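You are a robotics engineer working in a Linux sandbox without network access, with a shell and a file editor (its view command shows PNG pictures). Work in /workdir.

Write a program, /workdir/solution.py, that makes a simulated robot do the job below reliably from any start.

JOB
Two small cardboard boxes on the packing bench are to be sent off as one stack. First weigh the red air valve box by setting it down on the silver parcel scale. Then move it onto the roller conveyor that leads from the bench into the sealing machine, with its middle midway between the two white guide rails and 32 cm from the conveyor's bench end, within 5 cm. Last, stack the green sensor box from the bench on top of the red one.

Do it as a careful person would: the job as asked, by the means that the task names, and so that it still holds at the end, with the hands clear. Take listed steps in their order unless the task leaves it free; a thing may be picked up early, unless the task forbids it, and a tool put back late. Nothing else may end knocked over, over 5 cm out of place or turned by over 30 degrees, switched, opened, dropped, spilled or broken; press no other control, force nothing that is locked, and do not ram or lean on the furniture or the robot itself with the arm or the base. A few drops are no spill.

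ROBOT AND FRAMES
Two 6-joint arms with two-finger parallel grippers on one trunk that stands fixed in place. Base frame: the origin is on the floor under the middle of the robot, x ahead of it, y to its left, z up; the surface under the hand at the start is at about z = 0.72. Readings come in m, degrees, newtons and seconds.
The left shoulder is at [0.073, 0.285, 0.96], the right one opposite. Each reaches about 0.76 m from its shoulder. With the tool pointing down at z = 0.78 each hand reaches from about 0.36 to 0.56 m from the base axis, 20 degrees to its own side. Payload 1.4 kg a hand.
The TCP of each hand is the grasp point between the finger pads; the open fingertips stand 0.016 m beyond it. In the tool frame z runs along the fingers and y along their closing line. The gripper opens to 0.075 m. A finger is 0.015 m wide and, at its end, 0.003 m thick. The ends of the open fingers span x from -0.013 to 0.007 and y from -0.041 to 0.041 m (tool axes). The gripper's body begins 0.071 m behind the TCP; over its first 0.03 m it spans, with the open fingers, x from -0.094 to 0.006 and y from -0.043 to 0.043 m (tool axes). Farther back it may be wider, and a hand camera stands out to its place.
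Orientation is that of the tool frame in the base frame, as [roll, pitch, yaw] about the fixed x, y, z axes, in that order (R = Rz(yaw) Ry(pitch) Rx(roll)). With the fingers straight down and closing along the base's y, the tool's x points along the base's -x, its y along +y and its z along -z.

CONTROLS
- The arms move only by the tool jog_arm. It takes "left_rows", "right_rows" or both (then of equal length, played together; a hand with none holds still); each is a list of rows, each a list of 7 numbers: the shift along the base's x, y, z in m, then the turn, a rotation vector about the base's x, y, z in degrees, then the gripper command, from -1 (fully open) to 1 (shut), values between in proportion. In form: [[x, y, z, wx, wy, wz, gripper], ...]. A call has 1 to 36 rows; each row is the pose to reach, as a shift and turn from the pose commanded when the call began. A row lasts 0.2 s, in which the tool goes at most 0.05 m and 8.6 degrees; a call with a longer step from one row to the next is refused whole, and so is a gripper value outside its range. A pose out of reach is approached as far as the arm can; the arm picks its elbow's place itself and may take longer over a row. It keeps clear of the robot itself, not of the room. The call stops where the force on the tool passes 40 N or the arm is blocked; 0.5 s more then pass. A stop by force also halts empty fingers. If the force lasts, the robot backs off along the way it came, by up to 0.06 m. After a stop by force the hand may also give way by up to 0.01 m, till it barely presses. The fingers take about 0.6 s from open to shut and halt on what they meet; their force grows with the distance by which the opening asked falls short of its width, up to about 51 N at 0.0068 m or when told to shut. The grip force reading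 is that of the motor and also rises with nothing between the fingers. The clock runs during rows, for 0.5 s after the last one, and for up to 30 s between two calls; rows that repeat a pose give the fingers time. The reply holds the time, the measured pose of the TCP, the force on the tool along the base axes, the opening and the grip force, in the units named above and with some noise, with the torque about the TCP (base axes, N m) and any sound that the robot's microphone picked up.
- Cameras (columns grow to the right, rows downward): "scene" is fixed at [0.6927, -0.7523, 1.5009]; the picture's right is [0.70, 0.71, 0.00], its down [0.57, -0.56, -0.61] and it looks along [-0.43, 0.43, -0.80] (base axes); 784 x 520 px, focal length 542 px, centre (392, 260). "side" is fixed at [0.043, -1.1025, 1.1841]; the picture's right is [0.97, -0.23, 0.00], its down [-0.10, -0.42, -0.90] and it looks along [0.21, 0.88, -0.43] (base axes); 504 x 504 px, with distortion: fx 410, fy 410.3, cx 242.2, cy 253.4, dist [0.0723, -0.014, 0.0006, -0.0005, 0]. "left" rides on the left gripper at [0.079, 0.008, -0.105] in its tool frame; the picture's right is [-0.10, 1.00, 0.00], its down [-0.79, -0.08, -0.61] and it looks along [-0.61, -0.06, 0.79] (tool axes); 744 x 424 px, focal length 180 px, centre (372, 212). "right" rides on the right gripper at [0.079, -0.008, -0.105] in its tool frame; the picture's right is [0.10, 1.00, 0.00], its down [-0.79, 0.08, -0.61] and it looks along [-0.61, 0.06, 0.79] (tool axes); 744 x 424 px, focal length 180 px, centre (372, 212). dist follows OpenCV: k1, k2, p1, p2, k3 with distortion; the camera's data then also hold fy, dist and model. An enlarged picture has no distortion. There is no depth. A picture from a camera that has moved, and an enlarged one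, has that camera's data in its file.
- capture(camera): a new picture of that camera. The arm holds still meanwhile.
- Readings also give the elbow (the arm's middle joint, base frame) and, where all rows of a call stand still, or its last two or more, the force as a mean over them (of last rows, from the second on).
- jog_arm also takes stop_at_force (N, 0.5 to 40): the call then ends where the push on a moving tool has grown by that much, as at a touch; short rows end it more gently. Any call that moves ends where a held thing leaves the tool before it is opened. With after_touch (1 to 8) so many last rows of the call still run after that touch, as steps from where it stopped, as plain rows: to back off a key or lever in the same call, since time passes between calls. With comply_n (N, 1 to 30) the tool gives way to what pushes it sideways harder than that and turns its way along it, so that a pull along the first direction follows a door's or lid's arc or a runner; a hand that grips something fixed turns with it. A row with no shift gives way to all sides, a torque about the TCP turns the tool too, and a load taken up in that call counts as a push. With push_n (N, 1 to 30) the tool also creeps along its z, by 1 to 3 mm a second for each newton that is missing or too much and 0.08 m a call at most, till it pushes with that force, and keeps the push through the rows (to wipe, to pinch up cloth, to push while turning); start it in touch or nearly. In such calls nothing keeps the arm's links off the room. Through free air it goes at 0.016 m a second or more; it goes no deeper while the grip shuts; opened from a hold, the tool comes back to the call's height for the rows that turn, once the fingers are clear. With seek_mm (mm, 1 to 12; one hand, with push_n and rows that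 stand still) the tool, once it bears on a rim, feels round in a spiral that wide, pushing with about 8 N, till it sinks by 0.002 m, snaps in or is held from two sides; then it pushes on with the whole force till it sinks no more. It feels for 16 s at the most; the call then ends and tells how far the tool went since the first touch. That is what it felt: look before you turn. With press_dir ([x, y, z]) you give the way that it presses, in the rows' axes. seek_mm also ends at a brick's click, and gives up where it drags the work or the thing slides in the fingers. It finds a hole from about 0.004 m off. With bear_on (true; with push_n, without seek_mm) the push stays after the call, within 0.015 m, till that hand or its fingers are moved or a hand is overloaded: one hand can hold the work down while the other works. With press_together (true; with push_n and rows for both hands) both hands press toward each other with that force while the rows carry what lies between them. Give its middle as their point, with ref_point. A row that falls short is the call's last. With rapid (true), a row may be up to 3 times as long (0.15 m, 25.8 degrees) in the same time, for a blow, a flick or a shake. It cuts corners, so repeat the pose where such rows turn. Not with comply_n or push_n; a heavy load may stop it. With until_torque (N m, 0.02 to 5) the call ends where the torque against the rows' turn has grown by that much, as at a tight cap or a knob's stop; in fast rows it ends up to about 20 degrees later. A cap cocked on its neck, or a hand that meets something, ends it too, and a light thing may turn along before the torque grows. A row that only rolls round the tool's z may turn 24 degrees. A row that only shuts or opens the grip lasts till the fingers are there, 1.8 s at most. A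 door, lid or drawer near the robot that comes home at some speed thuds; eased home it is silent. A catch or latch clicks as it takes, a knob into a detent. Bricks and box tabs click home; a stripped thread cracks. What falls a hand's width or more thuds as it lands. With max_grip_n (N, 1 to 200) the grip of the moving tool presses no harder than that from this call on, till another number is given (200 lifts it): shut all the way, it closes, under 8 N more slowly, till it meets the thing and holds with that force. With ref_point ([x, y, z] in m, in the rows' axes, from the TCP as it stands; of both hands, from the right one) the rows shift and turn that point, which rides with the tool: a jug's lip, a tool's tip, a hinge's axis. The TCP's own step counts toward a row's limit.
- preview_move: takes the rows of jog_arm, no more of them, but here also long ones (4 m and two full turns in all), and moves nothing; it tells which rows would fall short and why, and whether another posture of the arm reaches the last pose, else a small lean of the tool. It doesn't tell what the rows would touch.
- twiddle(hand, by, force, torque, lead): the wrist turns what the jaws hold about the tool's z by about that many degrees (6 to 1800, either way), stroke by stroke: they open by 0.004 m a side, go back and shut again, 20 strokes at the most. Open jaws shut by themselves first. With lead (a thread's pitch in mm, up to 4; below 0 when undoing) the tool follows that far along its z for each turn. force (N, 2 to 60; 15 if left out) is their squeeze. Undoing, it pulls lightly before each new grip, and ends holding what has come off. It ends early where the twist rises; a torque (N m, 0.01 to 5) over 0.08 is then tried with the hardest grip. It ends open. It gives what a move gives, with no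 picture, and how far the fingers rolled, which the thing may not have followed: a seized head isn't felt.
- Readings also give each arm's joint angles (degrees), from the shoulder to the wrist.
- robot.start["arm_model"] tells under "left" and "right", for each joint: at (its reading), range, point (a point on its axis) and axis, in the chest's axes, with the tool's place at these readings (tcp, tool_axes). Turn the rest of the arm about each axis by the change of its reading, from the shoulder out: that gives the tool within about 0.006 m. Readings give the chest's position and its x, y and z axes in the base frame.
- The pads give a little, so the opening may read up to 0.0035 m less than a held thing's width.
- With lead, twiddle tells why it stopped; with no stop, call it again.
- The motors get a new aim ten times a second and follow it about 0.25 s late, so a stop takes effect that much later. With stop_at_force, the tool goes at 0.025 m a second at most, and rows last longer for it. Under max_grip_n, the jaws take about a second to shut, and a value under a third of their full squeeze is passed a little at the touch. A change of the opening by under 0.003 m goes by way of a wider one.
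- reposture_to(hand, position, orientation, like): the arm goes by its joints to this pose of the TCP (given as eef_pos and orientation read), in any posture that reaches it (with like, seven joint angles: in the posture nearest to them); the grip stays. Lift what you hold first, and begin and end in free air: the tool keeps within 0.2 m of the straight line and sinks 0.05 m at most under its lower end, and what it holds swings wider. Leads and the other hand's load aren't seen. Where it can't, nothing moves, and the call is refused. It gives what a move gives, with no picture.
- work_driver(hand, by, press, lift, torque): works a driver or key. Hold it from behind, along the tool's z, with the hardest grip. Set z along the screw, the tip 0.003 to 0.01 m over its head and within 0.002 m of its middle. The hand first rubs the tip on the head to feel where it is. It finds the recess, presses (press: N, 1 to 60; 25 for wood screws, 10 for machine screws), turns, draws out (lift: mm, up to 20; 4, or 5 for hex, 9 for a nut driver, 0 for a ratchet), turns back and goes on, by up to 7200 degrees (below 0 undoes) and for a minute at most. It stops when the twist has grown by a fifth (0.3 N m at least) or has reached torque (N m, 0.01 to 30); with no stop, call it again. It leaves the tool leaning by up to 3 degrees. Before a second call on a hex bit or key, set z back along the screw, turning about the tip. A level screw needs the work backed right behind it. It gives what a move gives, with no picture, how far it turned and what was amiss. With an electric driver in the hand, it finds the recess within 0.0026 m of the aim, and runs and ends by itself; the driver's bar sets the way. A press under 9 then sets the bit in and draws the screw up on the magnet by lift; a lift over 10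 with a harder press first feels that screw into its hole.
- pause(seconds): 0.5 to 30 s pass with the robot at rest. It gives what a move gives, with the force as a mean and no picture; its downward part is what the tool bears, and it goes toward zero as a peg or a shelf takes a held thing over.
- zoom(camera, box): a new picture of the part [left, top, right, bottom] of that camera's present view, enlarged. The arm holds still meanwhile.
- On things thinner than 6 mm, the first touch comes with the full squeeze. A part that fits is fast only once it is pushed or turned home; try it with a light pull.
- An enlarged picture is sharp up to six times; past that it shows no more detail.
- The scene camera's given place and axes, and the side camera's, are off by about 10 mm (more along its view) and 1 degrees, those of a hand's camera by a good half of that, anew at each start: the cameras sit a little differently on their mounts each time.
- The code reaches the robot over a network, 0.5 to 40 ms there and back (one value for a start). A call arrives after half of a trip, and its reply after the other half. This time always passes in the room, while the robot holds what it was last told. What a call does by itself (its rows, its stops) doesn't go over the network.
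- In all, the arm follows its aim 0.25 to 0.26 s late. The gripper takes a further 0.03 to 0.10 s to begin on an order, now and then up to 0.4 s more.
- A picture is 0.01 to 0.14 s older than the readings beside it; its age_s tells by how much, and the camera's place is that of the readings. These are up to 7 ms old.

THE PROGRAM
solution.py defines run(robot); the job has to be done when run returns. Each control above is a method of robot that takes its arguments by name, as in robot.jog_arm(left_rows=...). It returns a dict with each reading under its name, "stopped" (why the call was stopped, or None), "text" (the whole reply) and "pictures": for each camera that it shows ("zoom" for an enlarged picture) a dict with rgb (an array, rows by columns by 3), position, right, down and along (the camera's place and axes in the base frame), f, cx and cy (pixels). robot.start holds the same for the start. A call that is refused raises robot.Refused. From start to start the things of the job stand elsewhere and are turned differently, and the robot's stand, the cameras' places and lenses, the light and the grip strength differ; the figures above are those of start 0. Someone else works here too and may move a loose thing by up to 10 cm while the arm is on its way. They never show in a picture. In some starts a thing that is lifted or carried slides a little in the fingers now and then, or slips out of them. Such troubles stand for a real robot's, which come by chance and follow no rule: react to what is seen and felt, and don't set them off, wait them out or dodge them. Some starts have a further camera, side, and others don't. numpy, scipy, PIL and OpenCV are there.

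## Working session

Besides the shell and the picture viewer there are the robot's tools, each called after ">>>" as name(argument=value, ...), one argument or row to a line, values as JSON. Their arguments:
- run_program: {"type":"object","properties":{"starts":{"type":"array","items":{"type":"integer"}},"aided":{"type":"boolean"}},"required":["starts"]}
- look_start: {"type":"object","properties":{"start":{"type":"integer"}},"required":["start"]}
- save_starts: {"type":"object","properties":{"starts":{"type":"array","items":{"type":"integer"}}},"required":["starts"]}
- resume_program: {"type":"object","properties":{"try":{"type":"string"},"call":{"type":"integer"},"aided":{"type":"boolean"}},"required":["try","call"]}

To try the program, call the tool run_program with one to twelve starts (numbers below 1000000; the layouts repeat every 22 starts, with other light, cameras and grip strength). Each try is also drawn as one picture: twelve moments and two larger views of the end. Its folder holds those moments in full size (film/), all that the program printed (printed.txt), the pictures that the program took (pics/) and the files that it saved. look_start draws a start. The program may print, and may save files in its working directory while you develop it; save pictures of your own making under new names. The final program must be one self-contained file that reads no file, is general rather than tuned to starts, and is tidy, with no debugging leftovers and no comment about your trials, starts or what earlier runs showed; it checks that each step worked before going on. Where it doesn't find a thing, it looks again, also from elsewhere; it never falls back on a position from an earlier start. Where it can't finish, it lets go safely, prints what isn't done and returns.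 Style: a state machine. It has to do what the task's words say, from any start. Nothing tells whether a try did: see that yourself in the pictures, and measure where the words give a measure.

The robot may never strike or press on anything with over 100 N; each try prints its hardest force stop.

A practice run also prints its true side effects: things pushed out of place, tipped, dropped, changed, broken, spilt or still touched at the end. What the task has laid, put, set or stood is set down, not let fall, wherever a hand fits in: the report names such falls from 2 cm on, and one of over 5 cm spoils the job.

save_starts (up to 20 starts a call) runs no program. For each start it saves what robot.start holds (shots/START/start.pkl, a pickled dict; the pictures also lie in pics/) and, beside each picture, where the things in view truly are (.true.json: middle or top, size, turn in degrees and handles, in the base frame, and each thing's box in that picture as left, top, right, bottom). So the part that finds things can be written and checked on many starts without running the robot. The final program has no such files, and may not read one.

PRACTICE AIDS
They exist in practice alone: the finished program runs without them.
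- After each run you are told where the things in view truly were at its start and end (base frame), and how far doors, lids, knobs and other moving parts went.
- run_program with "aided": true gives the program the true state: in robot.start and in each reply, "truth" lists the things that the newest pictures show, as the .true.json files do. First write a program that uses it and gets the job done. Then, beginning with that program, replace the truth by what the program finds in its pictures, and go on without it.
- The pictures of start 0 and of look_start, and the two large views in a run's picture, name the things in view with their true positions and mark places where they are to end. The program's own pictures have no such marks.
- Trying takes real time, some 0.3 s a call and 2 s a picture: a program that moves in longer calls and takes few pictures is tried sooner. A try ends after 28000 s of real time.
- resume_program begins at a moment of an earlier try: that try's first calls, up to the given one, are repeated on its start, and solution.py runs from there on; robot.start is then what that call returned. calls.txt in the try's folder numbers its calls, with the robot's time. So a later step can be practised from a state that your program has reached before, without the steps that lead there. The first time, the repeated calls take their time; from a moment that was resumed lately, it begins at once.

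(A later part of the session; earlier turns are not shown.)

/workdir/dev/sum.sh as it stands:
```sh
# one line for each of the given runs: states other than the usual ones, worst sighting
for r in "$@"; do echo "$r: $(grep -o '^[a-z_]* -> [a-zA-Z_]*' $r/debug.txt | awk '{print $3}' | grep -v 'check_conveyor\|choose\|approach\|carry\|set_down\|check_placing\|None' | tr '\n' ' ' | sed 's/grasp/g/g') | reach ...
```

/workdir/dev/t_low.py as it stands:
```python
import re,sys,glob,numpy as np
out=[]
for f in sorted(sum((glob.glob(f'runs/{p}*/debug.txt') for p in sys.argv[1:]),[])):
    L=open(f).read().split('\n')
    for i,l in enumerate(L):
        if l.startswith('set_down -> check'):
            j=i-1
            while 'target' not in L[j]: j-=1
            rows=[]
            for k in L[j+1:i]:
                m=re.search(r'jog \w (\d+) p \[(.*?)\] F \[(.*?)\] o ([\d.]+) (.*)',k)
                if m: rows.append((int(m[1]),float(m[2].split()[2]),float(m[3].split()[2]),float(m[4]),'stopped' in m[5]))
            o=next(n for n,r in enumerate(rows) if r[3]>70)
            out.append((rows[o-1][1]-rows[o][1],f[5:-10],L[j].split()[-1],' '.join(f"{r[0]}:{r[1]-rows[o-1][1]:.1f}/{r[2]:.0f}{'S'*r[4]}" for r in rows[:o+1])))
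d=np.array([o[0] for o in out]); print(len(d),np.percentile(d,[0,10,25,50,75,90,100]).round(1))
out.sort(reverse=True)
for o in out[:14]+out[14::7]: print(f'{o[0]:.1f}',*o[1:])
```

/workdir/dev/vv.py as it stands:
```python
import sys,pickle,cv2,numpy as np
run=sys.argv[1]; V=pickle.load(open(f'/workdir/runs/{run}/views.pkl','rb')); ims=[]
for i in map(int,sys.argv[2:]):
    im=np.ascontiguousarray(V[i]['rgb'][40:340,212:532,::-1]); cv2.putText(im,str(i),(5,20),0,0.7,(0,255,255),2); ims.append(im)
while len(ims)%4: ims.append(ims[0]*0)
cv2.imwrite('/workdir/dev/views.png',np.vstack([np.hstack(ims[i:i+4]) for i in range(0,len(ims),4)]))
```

```bash
cd /workdir; sh dev/sum.sh runs/028_*; python dev/t_low.py 028 | head -5; grep -v jog runs/028_start1079/debug.txt | tail -48 | cut -c1-150 | head -30
```

```text
runs/028_start1079: g g g finish look_again search give_up  | reach: 0 | confirm: 0.97 0.54 0.88 
runs/028_start1082: g g g g g finish  | reach: 0 | confirm: 0.29 0.85 0.34 0.36 0.99 
runs/028_start1084: g g g finish  | reach: 0 | confirm: 0.91 0.35 0.37 0.99 
runs/028_start1085: g look_again g look_again g g g g finish look_again search finish  | reach: 0 | confirm: 0.98 0.43 0.47 0.97 
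runs/028_start1086: g look_again g g g g finish  | reach: 0 | confirm: 0.62 0.33 0.36 0.99 
runs/028_start1088: g g look_again g g look_again g g finish  | reach: 0 | confirm: 0.94 0.49 0.98 
runs/028_start1089: g g g finish  | reach: 0 | confirm: 0.5 0.32 0.99 
runs/028_start1091: g g g g g g g g g g g g g finish  | reach: 0 | confirm: 0.63 0.28 0.98 
runs/028_start1094: g g regrip g g g finish  | reach: 0 | confirm: 0.64 0.64 0.98 
runs/028_start1096: g g g finish  | reach: 0 | confirm: 0.92 1.0 0.42 0.98 
runs/028_start1098: g look_again g g look_again g g g finish  | reach: 0 | confirm: 0.92 0.6 0.57 0.97 
runs/028_start1099: g g g g finish  | reach: 0 | confirm: 0.48 0.54 0.55 0.98 
42 [-2.  -0.8 -0.3  0.1  0.7  1.8  5.7]
5.7 028_start1098 conveyor 2:14.7/-4 1:12.4/-2 1:11.4/-1 1:3.4/0 5:-1.1/4 4:-1.3/5 4:-2.3/6 4:-3.0/9 2:0.0/0 3:-5.7/-2
2.6 028_start1099 box 4:18.9/-0 1:14.9/-0 5:0.0/4 3:-2.6/1
2.1 028_start1094 bench 3:20.7/1 1:10.8/1 5:0.7/3 3:0.0/7 2:0.0/10 2:0.0/1 3:-2.1/0
1.9 028_start1094 scale 2:8.0/-3 1:12.7/-1 1:10.8/-1 5:-0.4/1 2:-0.5/2 3:-0.9/4 3:-1.3/4 2:0.0/-4 3:-1.9/-3
    #67 look 18 r fq0.95
   held [ 0.2 -0.7  1.1] [  0.2 -19.3  -0.1] q [99.9 99.9]
grasp -> carry 
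   target [  28.1 -593.7  790. ] -1 red box
    #70 look 19 r fq0.95
   held [-0.5  0.2  2.8] [  1.9 -21.2  -0.1] q [82.3 82.3]
   sight True red b [  24.4 -594.8  745. ] y178 l0 q [92.4 92.4] tilt [-0.8  3.2  0. ] sag 7.2
carry -> set_down 
   target [  24.4 -594.8  790. ] -2 red box
    #72 look 20 r fq0.95
   held [-0.6  0.5  2.9] [  1.1 -20.7  -0.4] q [84.5 84.5]
   confirm True 0.88 red b [  28.5 -596.7  745. ] y178 l0
   target [  28.5 -596.7  790. ] -2 red box
set_down -> check_placing 
    #79 look 21 r fq0.95
   sight True green [  33.2 -590.8  790. ] y-2 l0 q [98.1 98.1] tilt [1.7 5.7 0. ] sag 3.0
check_placing -> choose 
choose -> finish 
    #80 look 22 r fq0.95
   sight True green [  35.8 -589.8  790. ] y-2 l0 q [98.4 98.4] tilt [3.3 6.5 0. ] sag 3.0
   sight False red b [  28.5 -596.7  745. ] y178 l0 q [16.7 16.7] tilt [3.3 6.5 0. ] sag 3.0
finish -> look_again none green [  35.8 -589.8  790. ] y-2 l0 scale [ 424.4 -556.6  740. ] y0 l0 conve [  20.8 -596.1  720. ] y-1 l0 
    #82 look 23 r fq0.95
look_again -> search none green [  35.8 -589.8  790. ] y-2 l0 scale [ 424.4 -556.6  740. ] y0 l0 conve [  20.8 -596.1  720. ] y-1 l0 
   find red box scene 0.35
   find red box side 0.25
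    #87 look 24 r fq0.95
   find red box right 0.19
   find red box scene 0.35
   find red box side 0.25
```

```bash
cd /workdir; grep -v jog runs/028_start1085/debug.txt | grep -A22 "choose -> finish" | cut -c1-150 | head -24; python dev/vv.py 028_start1079 21 22 23 24; cp dev/views.png dev/s1.png; N=$(grep -A1 "choose -> finish" runs/028_start1085/debug.txt | grep -o "look [0-9]*" | head -1 | cut -d' ' -f2); python dev/vv.py 028_start1085 $((N-1)) $N $((N+1)) $((N+2)); python -c "
import cv2,numpy as np
cv2.imwrite('dev/views.png',np.vstack([cv2.imread('dev/s1.png'),cv2.imread('dev/views.png')]))"
```

```text
choose -> finish 
    #135 look 38 r fq1.00
   sight True green [  25.9 -539.8  790. ] y-0 l0 q [94.3 94.3] tilt [-1.5  3.5  0. ] sag 3.4
   sight False red b [  27.2 -544.4  745. ] y-0 l0 q [ 0. 49.] tilt [-1.5  3.5  0. ] sag 3.4
finish -> look_again none green [  25.9 -539.8  790. ] y-0 l0 scale [ 463.  -453.8  740. ] y-0 l0 conve [  19.9 -542.7  720. ] y0 l0 
    #137 look 39 r fq1.00
look_again -> search none green [  25.9 -539.8  790. ] y-0 l0 scale [ 463.  -453.8  740. ] y-0 l0 conve [  19.9 -542.7  720. ] y0 l0 
   find red box scene 0.17
   find red box side 0.16
    #142 look 40 r fq1.00
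   find red box right 0.44
   find red box scene 0.56
   find red box side 0.0
    #149 look 41 r fq1.00
   find red box right 0.0
    #151 look 42 r fq1.00
   find red box right 0.0
    #153 look 43 r fq1.00
   find red box right 0.81
search -> choose red b [  14.7 -535.9  745. ] y0 l0 green [  25.9 -539.8  790. ] y-0 l0 scale [ 463.  -453.8  740. ] y-0 l0 conve [  19.9 -542.7  720.
choose -> finish 
    #154 look 44 r fq1.00
   sight True green [  21.1 -549.3  790. ] y1 l0 q [89.9 89.9] tilt [ 0.1 -0.2  0. ] sag -13.0
   sight True red b [  26.6 -547.   745. ] y0 l0 q [92.3 92.5] tilt [-1.2 -0.8  0. ] sag -5.2
```

View /workdir/dev/views.png

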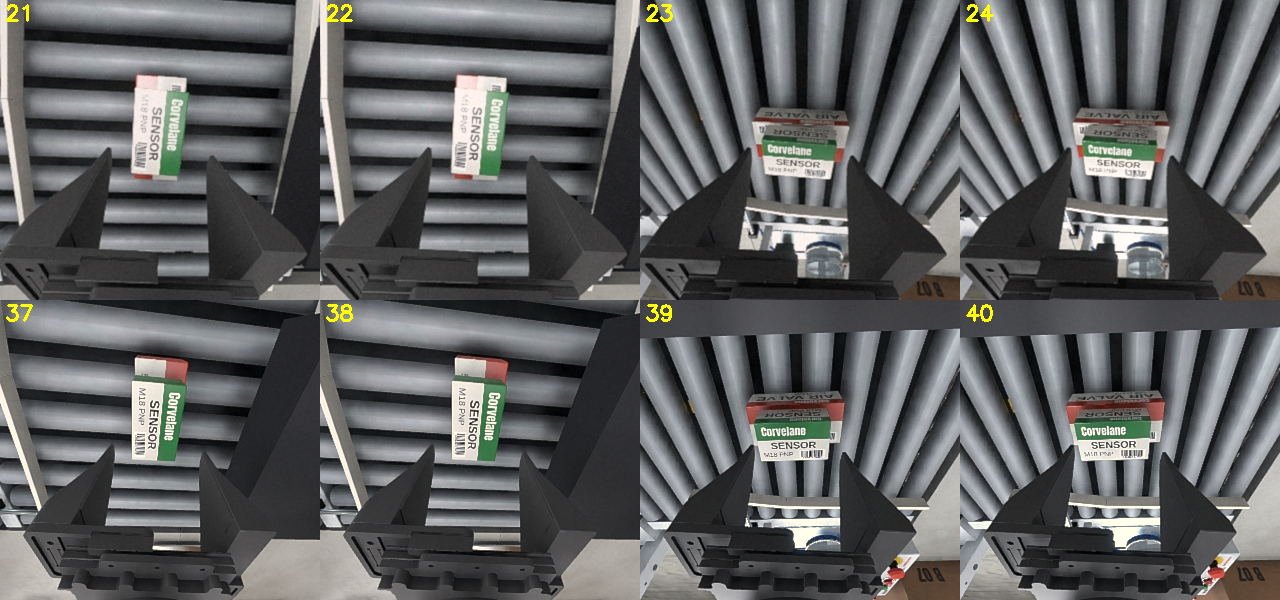

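```bash
cd /workdir && wc -l src/*.py && cat src/k_job.py
```

```text
  124 src/a_geometry.py
  186 src/b_view.py
  198 src/c_box.py
   81 src/d_scale.py
  110 src/e_conveyor.py
   47 src/f_fingers.py
   79 src/g_linkage.py
  158 src/h_arm.py
  219 src/i_planning.py
  171 src/j_world.py
  528 src/k_job.py
 1901 total
# ------------------------------------------------------------------------------- state machine

WORK_AREA, WORK_RADIUS = np.array([0.35, -0.15, BENCH_Z]), 0.62
SURE, LIKELY = 0.7, 0.45        # qualities of a sighting
HOVER, CLOSE = 0.095, 0.045     # heights of the hand above a grasp
CARRY = 0.042                   # height of a held box above its place
AWKWARD = 3.0                   # the cost of a grasp above which sliding the box is thought of
MAX_STEPS, MAX_DRAGS = 200, 12


def name_of(thing):
    return getattr(thing, "name", thing)


class Job:
    """Each state is a method that does one step, checks it, and returns the next state."""

    def __init__(self, robot):
        self.robot, self.world = robot, World()
        self.arms = [Arm(robot, "right", 0), Arm(robot, "left", 30)]
        self.box = self.destination = None
        self.hold = None        # the planned pose of the tool in the box's frame
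        self.held = None        # while the box is in the hand, its pose in the tool's frame
        self.drag = None        # the planned way to slide the box
        self.dragged_from = []  # the places from which that has been begun
        self.lost = None        # a thing that has gone missing, and its last pose
        self.last_stop = HOME   # where the hand was when a move last failed
        self.conveyor_checked = False
        self.second_looks = 0   # taken from beside the place for the box in the hand
        self.visits = Counter()

    def run(self):
        state = self.search
        for _ in range(MAX_STEPS):
            self.visits[state.__name__] += 1
            try:
                state = state()
            except (Blocked, self.robot.Refused, ValueError, cv2.error) as trouble:
                print(f"{state.__name__}: {trouble}")
                state = self.recover
            if state is None:
                return
        self.give_up()

    # States

    def search(self):
        """Looks for whatever is missing, from more and more places."""
        world = self.world
        best = {thing: NOT_SEEN for thing, pose in world.poses.items() if pose is None}
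        for camera, view in self.viewpoints():
            for thing in [thing for thing in best if world.poses[thing] is None]:
                bench = best["scale"].pose if "scale" in best else world.poses["scale"]
                best[thing] = best_of([best[thing], self.find(thing, camera, view, bench)])
                if best[thing].quality > (LIKELY if thing == "conveyor" else SURE):
                    world.poses[thing] = world.settled(thing, best[thing].pose)
            if all(pose is not None for pose in world.poses.values()):
                break
        for thing, sighting in best.items():
            if sighting.quality < LIKELY:
                print(f"The {name_of(thing)} is nowhere to be seen.")
                return self.give_up
            world.poses[thing] = world.settled(thing, sighting.pose)
        if self.held is not None:
            return self.carry
        return self.choose if self.conveyor_checked else self.check_conveyor

    def look_again(self):
        """Looks for a thing that has just gone missing around its last place."""
        thing, last = self.lost
        view = self.survey(last.p)
        sighting = self.find_near(thing, view, last.p, 0.25)
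        if sighting.quality < SURE:
            return self.search
        self.note(thing, sighting.pose, view)
        return self.choose if self.held is None else self.carry

    def check_conveyor(self):
        """Measures the conveyor with a hand camera, which sees both rails."""
        world, rough, best = self.world, self.world.poses["conveyor"], NOT_SEEN
        for along, length in ((-0.15, 0.2), (-0.05, 0.1), (-0.25, 0.28)):
            spot = rough.apply(along * X)
            arm = self.use(min(self.arms, key=lambda arm: flat_distance(arm.linkage.base, spot)))
            away = flat_distance(arm.linkage.base, spot) - length
            self.travel(arm.stretched(heading(spot - arm.linkage.base), np.clip(away, 0.24, 0.4), 0.96))
            view = arm.look()
            sighting = refine_conveyor(view, rough)
            if sighting.quality > max(best.quality, 0.55):
                pose = arm.learn(sighting.pose, view)
                pose = pose.turned(turn(Z * np.clip(wrap(rough.yaw - pose.yaw), -4, 4)), arm.reading.p)
                best = Sighting(Pose.level(*pose.p[:2], ROLLER_Z, pose.yaw), sighting.quality)
            if best.quality > SURE:
                break
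        if best is not NOT_SEEN:
            world.poses["conveyor"] = best.pose
            shift = (best.pose.p - rough.p) * [1, 1, 0]
            for thing in (RED, GREEN, "scale") if np.linalg.norm(shift) < 0.045 else ():
                world.poses[thing] = world.poses[thing].shifted(shift)
        elif self.visits["check_conveyor"] == 1:
            world.poses["conveyor"] = None
            return self.search
        self.conveyor_checked = True
        return self.choose

    def choose(self):
        """Decides which box is to go where next."""
        world = self.world
        for box in (RED, GREEN):
            world.note_clear_place(box)
        if not world.weighed:
            self.box, self.destination = RED, "scale"
        elif world.red_on_goal() and world.green_on_red():
            return self.finish
        elif world.red_on_goal():
            self.box, self.destination = GREEN, RED
        elif flat_distance(world.poses[GREEN].p, world.goal) < 0.1:
            self.box, self.destination = GREEN, "bench"
        else:
            self.box, self.destination = RED, "conveyor"
        return self.approach

    def approach(self):
        """Brings a hand above the box, until the box is seen where the plan expects it."""
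        world, box = self.world, self.box
        expected, obstacles = world.poses[box], world.obstacles(box)
        targets = world.targets(self.arms, box, self.destination)
        pick = plan_pick(self.arms, box, expected, targets, obstacles)
        if pick.cost > AWKWARD and len(self.dragged_from) < MAX_DRAGS:
            shifts, costs = world.shifts(self.arms, box, targets)
            self.drag = plan_drag(self.arms, box, expected, shifts, costs, obstacles)
            in_vain = sum(flat_distance(place, expected.p) < 0.025 for place in self.dragged_from)
            if self.drag.cost + 1.5 * in_vain < pick.cost:
                return self.after_look(self.survey(expected.p), self.draw_nearer)
        if not np.isfinite(pick.cost):
            return self.after_look(self.survey(expected.p), self.give_up)
        self.hold, arm = pick.hold, self.use(pick.arm)
        self.travel(arm.within_reach(raised(expected @ self.hold, HOVER)))
        return self.after_look(arm.look(), self.grasp)

    def draw_nearer(self):
        """Hooks a box that cannot be gripped where it lies, and slides it to a better place."""
        world, box, arm = self.world, self.box, self.use(self.drag.arm)
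        hook, stroke = self.drag.hook, self.drag.shift / np.ceil(np.linalg.norm(self.drag.shift) / 0.04)
        self.dragged_from.append(world.poses[box].p)
        arm.set_grip(1, max_grip_n=GRIP_FORCE)
        self.travel(arm.within_reach(hook.shifted(world.poses[box].p + 0.055 * Z)))
        for above in (0.04, 0.02):
            tool = hook.shifted(world.poses[box].p + above * Z)
            arm.follow([arm.within_reach(tool, 0.001)], 0.01, 0.004)
            if not self.is_in_place(box, arm.look()):
                break
        else:
            start = world.poses[box].p
            arm.lower(arm.within_reach(hook.shifted(start - 0.008 * Z), 0.001))
            for _ in range(6):
                arm.follow([arm.pose.shifted(stroke)], 0.007, 0.03)
                world.poses[box] = world.poses[box].shifted(stroke * 0.8)
                follows = self.is_in_place(box, arm.look())
                if not follows or np.linalg.norm(start + self.drag.shift - world.poses[box].p) < 0.025:
                    break
        arm.follow([arm.within_reach(arm.pose.shifted(0.07 * Z))], 0.015)
        arm.set_grip(-1)
        return self.after_look(self.survey(world.poses[box].p), self.choose)

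    def grasp(self):
        """Lowers the open fingers around the box, shuts them, and lifts it."""
        world, box, arm = self.world, self.box, self.arm
        for height, step in ((CLOSE, 0.015), (0.0, 0.006)):
            tool = raised(world.poses[box] @ self.hold, height)
            arm.follow([arm.within_reach(tool, 0.001)], step, 0.0025)
            if not self.is_in_place(box, arm.look()):
                self.withdraw()
                return self.after_look(arm.look(), self.choose)
        arm.set_grip(1, max_grip_n=GRIP_FORCE)
        if not self.is_gripping():
            raise Blocked(f"the fingers missed the {box.name}")
        self.held = arm.pose.inverse() @ world.poses[box]
        self.held.p[1], self.second_looks = 0, 0
        self.withdraw()
        self.sight_held(arm.look())
        return self.carry if self.is_held_well() else self.regrip

    def regrip(self):
        """Puts a box that has slid in the fingers back down, for a new grip."""
        self.put_down()
        return self.after_look(self.arm.look(), self.choose)

    def carry(self):
        """Takes the box toward its place, and looks at that place from beside it."""
        world, arm = self.world, self.arm
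        target, support = self.pick_target()
        if target is None:
            return self.regrip
        if support in ("scale", RED):
            self.travel(self.lookout(target))
            view = arm.look()
            self.sight_held(view)
            if not self.sight(support, view):
                return self.lose(support)
            if support is RED and not world.red_on_goal():
                self.destination = "bench"
        return self.set_down

    def set_down(self):
        """Lowers the box onto its place and lets go."""
        world, box, arm = self.world, self.box, self.arm
        for attempt in range(3):
            target, support = self.pick_target()
            if target is None:
                return self.regrip
            above = arm.within_reach((target @ self.held.inverse()).shifted(CARRY * Z))
            if attempt and arm.pose.is_near(above, 0.02, 10):
                break
            self.travel(above)
            view = arm.look()
            self.sight_held(view)
            if not self.confirm(support, view) and self.second_looks < 2:
                self.second_looks += 1
                return self.carry
        tool = target @ self.held.inverse()
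        arm.follow([arm.within_reach(tool.shifted(0.014 * Z), 0.001)], 0.012, 0.003)
        beyond, within = (0.005, 0.018) if target.lean < 5 else (0.028, 0.03)   # to tip, it must touch
        arm.lower(tool.shifted(-beyond * Z))
        if not arm.pose.is_near(tool, within, 8):
            raise Blocked(f"the {box.name} did not come down on its place")
        self.let_go()
        return self.check_placing

    def check_placing(self):
        """Sees where the box has come to rest; on the scale it is left time to be weighed."""
        world, box, arm = self.world, self.box, self.arm
        arm.wait(2.0 if self.destination == "scale" else 0.5)
        view = arm.look()
        if not self.sight(box, view):
            return self.lose(box)
        if self.destination == "scale" and world.red_on_scale():
            print("The red box is weighed.")
            world.weighed = True
        if self.destination == "conveyor" and world.rests_on(RED, world.goal, 0.035):
            world.delivered = world.poses[RED].p - RED.half[2] * Z
        return self.choose

    def recover(self):
        """After a stopped move: finds out whether the box is still in the hand, and backs off."""
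        if self.visits["recover"] > 12:
            return self.give_up
        self.arm.wait(1.0)
        if self.held is not None and not self.is_gripping():
            print(f"The {self.box.name} has left the hand.")
            self.world.poses[self.box], self.held = self.arm.pose @ self.held, None
            self.arm.set_grip(-1)
            return self.lose(self.box)
        if self.held is None:
            self.arm.set_grip(-1)
        is_stuck = self.arm.pose.is_near(self.last_stop, 0.01, 3)
        self.last_stop = self.arm.pose
        if is_stuck and self.held is None:
            self.arm.unwind()
        elif self.arm.pose.p[2] < BENCH_Z + HOVER:
            self.withdraw()
        if any(pose is None for pose in self.world.poses.values()):
            return self.search
        return self.choose if self.held is None else self.carry

    def finish(self):
        """Makes sure that the stack stands as it should, and takes the hands away."""
        world, view = self.world, self.arm.look()
        for box in (GREEN, RED):
            if not self.sight(box, view) and self.visits["finish"] == 1:
                return self.lose(box)
        if not (world.red_on_goal() and world.green_on_red(0.02)):
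            return self.choose
        self.park(self.arm)
        print("Done: the red box is weighed and lies on the conveyor, with the green box on top.")
        return None

    def give_up(self):
        """Sets down what the hand holds, takes the hand away and tells what is not done."""
        world, arm = self.world, self.arm
        try:
            if self.held is not None:
                self.put_down()
            arm.set_grip(-1)
            self.park(arm)
        except (Blocked, self.robot.Refused) as trouble:
            print(f"give_up: {trouble}")
        print("Not done:", "; ".join(world.steps_left()) or "the last check")
        return None

    def after_look(self, view, state):
        """That state, if a view shows the box where it is expected; else the state that sees to it."""
        expected = self.world.poses[self.box]
        if not self.sight(self.box, view):
            return self.lose(self.box)
        return state if self.world.poses[self.box].is_near(expected, 0.02, 12) else self.choose

    def lose(self, thing):
        self.lost, self.world.poses[thing] = (thing, self.world.poses[thing]), None
        return self.look_again

    # Looking

    def viewpoints(self):
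        """Views from the fixed cameras, again with the arms out of their way, then from the hands."""
        fixed = [camera for camera in ("scene", "side") if camera in self.robot.start["pictures"]]
        for again in (False, True):
            for camera in fixed:
                yield camera, View(self.robot.capture(camera=camera)["pictures"][camera])
            yield self.arm.hand, self.hand_view()
            if not again and self.held is None:
                for arm in self.arms:
                    self.park(arm)
        for arm in self.arms if self.held is None else [self.arm]:
            for direction in (0, -45, -85, 35) if arm.hand == "right" else (0, -40, 35):
                self.use(arm)
                self.travel(arm.stretched(direction if direction > -80 else -75, 0.3, 0.96))
                yield arm.hand, self.hand_view()

    def survey(self, place):
        """A hand's view of a place from above and from the shoulder's side."""
        if self.held is None:
            self.use(min(self.arms, key=lambda arm: flat_distance(arm.linkage.base, place)
                         + 0.08 * arm.is_parked))
        arm, away = self.arm, place - self.arm.linkage.base
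        length = np.hypot(*away[:2]) - 0.06
        self.travel(arm.within_reach(arm.stretched(heading(away), max(length, 0.22), 0.89,
                                                   np.interp(length, (0.4, 0.6), (0, 35)))))
        return self.hand_view()

    def hand_view(self):
        view = self.arm.look()
        if self.held is not None:
            view.hide((self.arm.pose @ self.held).apply(self.box.corners))
        return view

    def find(self, thing, camera, view, bench):
        """The best sighting of a thing anywhere in a view, checked enlarged if it is doubtful."""
        if thing == "conveyor":
            return find_conveyor(view, WORK_AREA - 0.1 * Y, 0.55, bench.p) if bench else NOT_SEEN
        sighting = self.find_near(thing, view, WORK_AREA, WORK_RADIUS)
        if 0.2 < sighting.quality <= SURE:
            middle = view.project(sighting.pose.p)
            half = (0.17 if thing == "scale" else 0.11) * view.f / view.depth(sighting.pose.p)
            box = np.clip([middle - half, middle + half], 0, view.size).astype(int).ravel().tolist()
            zoom = View(self.robot.zoom(camera=camera, box=box)["pictures"]["zoom"], like=view)
            sighting = self.find_near(thing, zoom, sighting.pose.p, 0.05)
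        return sighting

    def find_near(self, thing, view, near, within):
        if thing == "scale":
            return find_scale(view, near, within)
        finder = BoxFinder(thing, view)
        floor = self.world.floor(thing, near) if within < 0.3 else BENCH_Z
        best = finder.propped(finder.search(floor, near, within))
        for rests, sunk in ((FALLEN, 0), (WEDGED, 0.015)):
            if best.quality <= SURE and (rests is FALLEN or self.conveyor_checked):
                other = finder.propped(finder.search(floor - sunk, near, within, rests))
                best = other if other.quality > best.quality + 0.15 else best
        return best

    def sight(self, thing, view):
        """Finds a thing again in a hand's view, at or near its last place; tells whether it did."""
        world, last = self.world, self.world.poses[thing]
        if thing is RED and self.held is None and world.green_on_red(0.05):
            view.hide(world.poses[GREEN].apply(GREEN.corners))
        if thing == "scale":
            sighting = refine_scale(view, last)
        else:
            finder = BoxFinder(thing, view)
            sighting = finder.propped(finder.refine(last))
        if sighting.quality < SURE:
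            other = self.find_near(thing, view, last.p, 0.16)
            if thing != "scale" and other.pose is not None:     # its plain end looks alike all round
                unturned = finder.refine(Pose(other.pose.p, last.R))
                other = unturned if unturned.quality > other.quality - 0.03 else other
            to_beat = sighting.quality + 0.05 if sighting.quality > LIKELY else LIKELY
            if other.quality > to_beat and (other.quality > 0.6 or other.pose.is_near(last, 0.04, 30)):
                sighting = other
        if sighting.quality > LIKELY:
            self.note(thing, sighting.pose, view)
        return sighting.quality > LIKELY

    def is_in_place(self, box, view):
        expected = self.world.poses[box]
        return self.sight(box, view) and self.world.poses[box].is_near(expected, 0.02, 15)

    def note(self, thing, pose, view):
        """Keeps the pose in which a hand's view shows a thing at rest."""
        if thing == "scale":
            self.world.poses[thing] = self.world.settled(thing, self.arm.learn(pose, view))
        else:
            self.world.poses[thing] = self.arm.learn(pose, view, self.world.settled(thing, pose).p[2])

    def sight_held(self, view):
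        """Finds the box between the fingers, and hides it from what else is sought in the view."""
        if not self.is_gripping():
            raise Blocked("the hand is empty")
        tool = self.arm.pose
        sighting = BoxFinder(self.box, view).in_hand(tool, tool @ self.held)
        if sighting.quality > 0.35:
            self.held = tool.inverse() @ sighting.pose
        view.hide((tool @ self.held).apply(self.box.corners))

    def confirm(self, support, view):
        """Refines the pose of a support from above it; tells whether it is still there."""
        if support == "bench":
            return True
        poses, last = self.world.poses, self.world.poses[support]
        if support == "conveyor":
            sighting = refine_conveyor(view, last, roughly=False)
            shift = last.inverse().apply(sighting.pose.apply(GOAL)) - GOAL
            if sighting.quality > 0.3:      # a long shift along the conveyor may be the next roller's
                poses[support] = last.shifted(last.R @ (shift * [abs(shift[0]) < 0.02, 1, 0]))
            return True
        sighting = refine_scale(view, last) if support == "scale" else BoxFinder(RED, view).refine(last)
        shift = (sighting.pose.p - last.p) * [1, 1, 0]
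        if sighting.quality < 0.35 or np.linalg.norm(shift) > 0.022:
            return False
        if support is RED:
            poses[support] = self.arm.learn(sighting.pose, view, last.p[2])
        else:
            poses[support] = last.shifted(shift)
        return True

    def is_gripping(self):
        if self.held is None:
            return 0.035 < self.arm.opening < 0.068
        return abs(self.arm.opening - self.box.size[np.abs(self.held.R[1]).argmax()]) < 0.007

    def is_held_well(self):
        """Whether the pads still lie on the box's sides."""
        pads = self.held.inverse().apply(0.004 * Z)
        return np.all(np.abs(pads) < self.box.half)

    # Moving

    def use(self, arm):
        """Makes an arm the working one, with the other out of its way."""
        for other in self.arms:
            if other is not arm:
                self.park(other)
        self.arm = arm
        return arm

    def park(self, arm):
        if not arm.is_parked:
            self.travel(arm.parking, arm)

    def load(self):
        """Points of the hand and of what it holds, in the tool's frame."""
        if self.held is None:
            return HAND if self.arm.grip < 0 else SHUT_HAND
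        return np.vstack([HAND, self.held.apply(outline(self.box))])

    def travel(self, end, arm=None):
        """Swings the hand to a pose, over the known things; a box is carried low, in case it slips."""
        arm = arm or self.arm
        start, obstacles = arm.pose, self.world.obstacles(self.box if self.held else None)
        lowest, margin = (min, 0.025) if self.held else (max, 0.015)
        for lift in np.arange(0, 0.15, 0.01):
            height = lowest(start.p[2], end.p[2]) + lift
            first, last = (arm.within_reach(pose.shifted((height - pose.p[2]) * Z))
                           for pose in (start, end))
            path = arm.sweep(first, last)
            sagging = Pose.stack([first, *path]).shifted(-margin * Z)
            if (clearance(sagging, self.load(), obstacles).min() > 0.015
                    and sagging.apply(self.load())[..., 2].min() > BENCH_Z):
                break
        arm.follow([first, *path, end], 0.03 if self.held else 0.04)

    def withdraw(self):
        """Lifts the hand clear of the box, or the box clear of what it lay on."""
        arm, tool = self.arm, self.arm.pose
        if self.held is None:
            path = [raised(tool, CLOSE), raised(tool, HOVER)]
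        else:
            path = [tool.shifted(CARRY * Z)]
        arm.follow([arm.within_reach(pose, 0.001) for pose in path], 0.015)

    def put_down(self):
        """Lowers the box onto what is under it, level if the hand can hold it so, and lets go."""
        world, box, arm = self.world, self.box, self.arm
        pose = arm.pose @ self.held
        level = world.settled(box, pose) @ self.held.inverse()
        if np.isfinite(effort(arm, Pose.stack([level]), world.obstacles(box))[0]):
            arm.follow([Pose(arm.pose.p, level.R)], 0.015)
            pose = arm.pose @ self.held
        drop = pose.apply(box.corners)[:, 2].min() - world.floor(box, pose.p)
        arm.lower(arm.pose.shifted(-(drop + 0.005) * Z))
        self.let_go()

    def let_go(self):
        self.world.poses[self.box] = self.world.settled(self.box, self.arm.pose @ self.held)
        self.held = None
        self.arm.release()
        self.withdraw()

    def pick_target(self):
        """The best place for the box as it is held now, and what that place is on."""
        world, box, arm = self.world, self.box, self.arm
        targets = world.targets(self.arms, box, self.destination).both_ways()
        hold = self.held.inverse()
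        costs = placing_costs(arm, Pose.stack([hold]), targets, world.obstacles(box))[:, 0]
        tools = targets.poses @ hold
        costs += arm.way_cost(tools) + np.minimum(np.linalg.norm(tools.p - arm.pose.p, axis=1), 0.1)
        if not np.isfinite(costs).any():
            return None, None
        target = targets.poses[costs.argmin()]
        return target, "bench" if world.floor(box, target.p) == BENCH_Z else self.destination

    def lookout(self, target):
        """A pose from which the place for the held box shows beside that box."""
        arm, tool = self.arm, target @ self.held.inverse()
        aside = 0.15 if self.destination == "scale" else 0.11
        options = [arm.within_reach(tool.shifted(CARRY * Z + side * aside * target.R[:, 1]))
                   for side in (-1, 1)]

        def cost(pose):
            room = clearance(pose, self.load(), self.world.obstacles(self.box))
            way = flat_distance(pose.p, arm.reading.p) + flat_distance(pose.p, arm.linkage.base) / 2
            return way + (room < 0.02 or arm.spare(pose) < 0)

        return min(options, key=cost)


def run(robot):
    Job(robot).run()
```

```bash
cd /workdir && cat src/j_world.py
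```

```text
# --------------------------------------------------------------------------- what is known so far

STOPOVER_COST = 2.0
GAP_AT_GOAL = ROLLERS[4] - ROLLER_PITCH / 2     # a box lies best across a gap between rollers


class World:
    """Where the things were last seen, and what follows from that."""

    def __init__(self):
        self.poses = dict.fromkeys((RED, GREEN, "scale", "conveyor"))
        self.clear_places = []      # places on the bench where a box has stood
        self.weighed = False
        self.delivered = None       # where the red box was found to lie right on the conveyor

    @property
    def goal(self):
        return self.poses["conveyor"].apply(GOAL)

    def block(self, box):
        frame, half = box.resting(self.poses[box])
        return Block(Pose.level(*frame.p, frame.yaw), half[:2], frame.p[2] + half[2])

    def supports(self, box):
        """The things that a box can lie on."""
        blocks = [self.block(RED)] if box is not RED and self.poses[RED] is not None else []
        if self.poses["scale"] is not None:
            blocks.append(Block(self.poses["scale"], SCALE_HALF, SCALE_Z))
        return blocks

    def obstacles(self, box=None):
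        """What the hand has to keep clear of while it deals with a box."""
        blocks = [CROSSBEAM] + self.supports(box)
        if box is not GREEN and self.poses[GREEN] is not None:
            blocks.append(self.block(GREEN))
        if self.poses["conveyor"] is not None:
            blocks += [Block(self.poses["conveyor"] @ Pose.level(-0.285, side * 0.205, 0, 0),
                             (0.27, 0.03), ROLLER_Z + RAIL_HIGH) for side in (-1, 1)]
        return blocks

    def is_over_bench(self, place):
        conveyor = self.poses["conveyor"]
        return conveyor is None or conveyor.inverse().apply(place)[0] > 0

    def floor(self, box, place):
        """The height of what a box would rest on at a place."""
        below = [block.top for block in self.supports(box) if block.clearance(place * [1, 1, 0]) < 0]
        return max(below, default=BENCH_Z if self.is_over_bench(place) else ROLLER_Z)

    def settled(self, thing, pose):
        """A pose laid level, at the height that the thing has when it rests there."""
        R = levelling(pose) @ pose.R
        if isinstance(thing, Box):
            return Pose([*pose.p[:2], self.floor(thing, pose.p) + thing.height(R) / 2], R)
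        return Pose([*pose.p[:2], SCALE_Z if thing == "scale" else ROLLER_Z], R)

    def note_clear_place(self, box):
        pose = self.poses[box]
        is_new = all(flat_distance(pose.p, place) > 0.06 for place in self.clear_places)
        if is_new and self.floor(box, pose.p) == BENCH_Z:
            self.clear_places.append(pose.p)

    def rests_on(self, box, centre, within):
        pose = self.poses[box]
        return (pose.lean < 8 and flat_distance(pose.p, centre) < within
                and abs(pose.p[2] - box.half[2] - centre[2]) < 0.013)

    def red_on_scale(self):
        return self.rests_on(RED, self.poses["scale"].apply(PAN), 0.035)

    def red_on_goal(self):
        return any(self.rests_on(RED, place, 0.035) for place in (self.goal, self.delivered)
                   if place is not None)

    def green_on_red(self, within=0.016):
        return self.rests_on(GREEN, self.poses[RED].apply(RED.half[2] * Z), within)

    def steps_left(self):
        known = {thing for thing, pose in self.poses.items() if pose is not None}
        delivered = {RED, "conveyor"} <= known and self.red_on_goal()
        stacked = delivered and GREEN in known and self.green_on_red()
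        steps = {"weighing the red box": self.weighed, "setting it on the conveyor": delivered,
                 "stacking the green box on it": stacked}
        return [step for step, done in steps.items() if not done]

    def on_scale(self):
        pan = self.poses["scale"].apply(PAN) + RED.half[2] * Z
        shifts = [np.zeros(3)] + [0.015 * turn(Z * angle) @ X for angle in range(0, 360, 60)]
        return Options.of((Pose.level(*(pan + shift), yaw), 40 * np.linalg.norm(shift))
                          for shift in shifts for yaw in range(0, 180, 15))

    def on_conveyor(self):
        conveyor = self.poses["conveyor"]
        middle = Pose.level(*conveyor.p[:2], ROLLER_Z + RED.half[2], conveyor.yaw)
        return Options.of((middle @ Pose.level(GAP_AT_GOAL, y, 0, yaw), 45 * abs(y) + abs(yaw) / 50)
                          for y in np.linspace(-0.025, 0.025, 11) for yaw in range(-30, 31, 10))

    def on_red(self):
        red = self.poses[RED]
        middle = Pose.level(*(red.p + (RED.half[2] + GREEN.half[2]) * Z), red.yaw)
        return Options.of((middle @ Pose.level(0, y, 0, yaw), 200 * abs(y) + abs(yaw) / 12)
                          for y in (-0.005, 0, 0.005) for yaw in range(-30, 31, 10))

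    def is_free(self, box, places, room=0.012):
        """At which of these poses a box is on the bench with room around it."""
        inside = self.poses["conveyor"].inverse().apply(places.apply(box.corners))[..., 0].min(axis=-1)
        return (inside > room - 0.002) & (clearance(places, outline(box), self.obstacles(box)) > room)

    def on_bench(self, box, rest):
        """Free places on the bench for a box that is turned like that, and then about the vertical."""
        steps = [step for step in itertools.product(np.linspace(-0.05, 0.05, 5), repeat=2)
                 if np.abs(step).sum() < 0.06]
        z = BENCH_Z + box.height(rest) / 2
        turns = turn(np.outer(range(0, 180 if rest is UPRIGHT else 360, 15), Z)) @ rest
        spots = Options.of((Pose([*(place[:2] + step), z], R), 4 * np.abs(step).sum())
                           for place in self.clear_places for step in steps for R in turns)
        free = self.is_free(box, spots.poses, 0.012 if rest is UPRIGHT else 0.035)
        return Options(spots.poses[free], spots.costs[free])

    def tipping(self, arms, box, rest):
        """Poses just over the bench from which a fallen box tips toward upright when it is let go."""
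        if abs(rest[2, 0]) > 0.5:
            slant = turn(Y * 30)
        else:
            slant = turn(X * (40 if rest[2, 2] > -0.5 else 118))
        spots = self.on_bench(box, slant)
        far = np.maximum(shoulder_distance(arms, spots.poses.p) - 0.5, 0)
        return Options(spots.poses.shifted(0.008 * Z), spots.costs + STOPOVER_COST + 15 * far)

    def shifts(self, arms, box, targets):
        """The free ways to slide a box, and what it costs to go on from where they end."""
        pose, obstacles = self.poses[box], self.obstacles(box)
        directions = box.resting(pose)[0].yaw + np.add.outer((0, 90, 180, 270), (-20, 0, 20)).ravel()
        shifts = np.array([length * turn(Z * direction) @ X
                           for direction in directions for length in (0.03, 0.06, 0.1, 0.14)])
        poses = Pose.stack([pose] * len(shifts))
        room = [clearance(poses.shifted(share * shifts), outline(box), obstacles)
                for share in (0, 0.3, 0.6, 1)]
        free = np.min(room, axis=0) > np.minimum(room[0], 0.012) - 0.002
        places = poses.shifted(shifts)
        if self.is_over_bench(pose.p):
            free &= self.is_free(box, places)
        onward = onward_costs(arms, box, pose.R, places, targets, obstacles)
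        farther = shoulder_distance(arms, places.p) - shoulder_distance(arms, pose.p)
        costs = STOPOVER_COST + np.minimum(onward, 8) + 5 * farther
        return shifts[free], costs[free] + 4 * np.linalg.norm(shifts[free], axis=1)

    def with_stopovers(self, arms, box, rest, targets):
        """The targets, and places on the bench from which a new grip leads on to them."""
        spots = self.on_bench(box, rest)
        onward = onward_costs(arms, box, rest, spots.poses, targets, self.obstacles(box))
        spots.costs += STOPOVER_COST * (1 if rest is UPRIGHT else 2) + np.minimum(onward, 20)
        return targets + spots

    def targets(self, arms, box, destination):
        """Places for a box at its destination or on the way there."""
        if destination == "scale":
            targets, obstacles = self.on_scale(), self.obstacles(box)
            onward = onward_costs(arms, box, UPRIGHT, targets.poses, self.on_conveyor(), obstacles)
            targets.costs += np.minimum(onward, onward.min(initial=1) + STOPOVER_COST) / 2
        elif destination == "conveyor":
            targets = self.on_conveyor()
        else:
            targets = self.on_red() if destination is RED else self.on_bench(box, UPRIGHT)
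        targets = self.with_stopovers(arms, box, UPRIGHT, targets)
        rest = self.settled(box, self.poses[box]).R
        if rest[2, 2] < 0.5:
            targets = self.with_stopovers(arms, box, rest, targets + self.tipping(arms, box, rest))
        return targets
```

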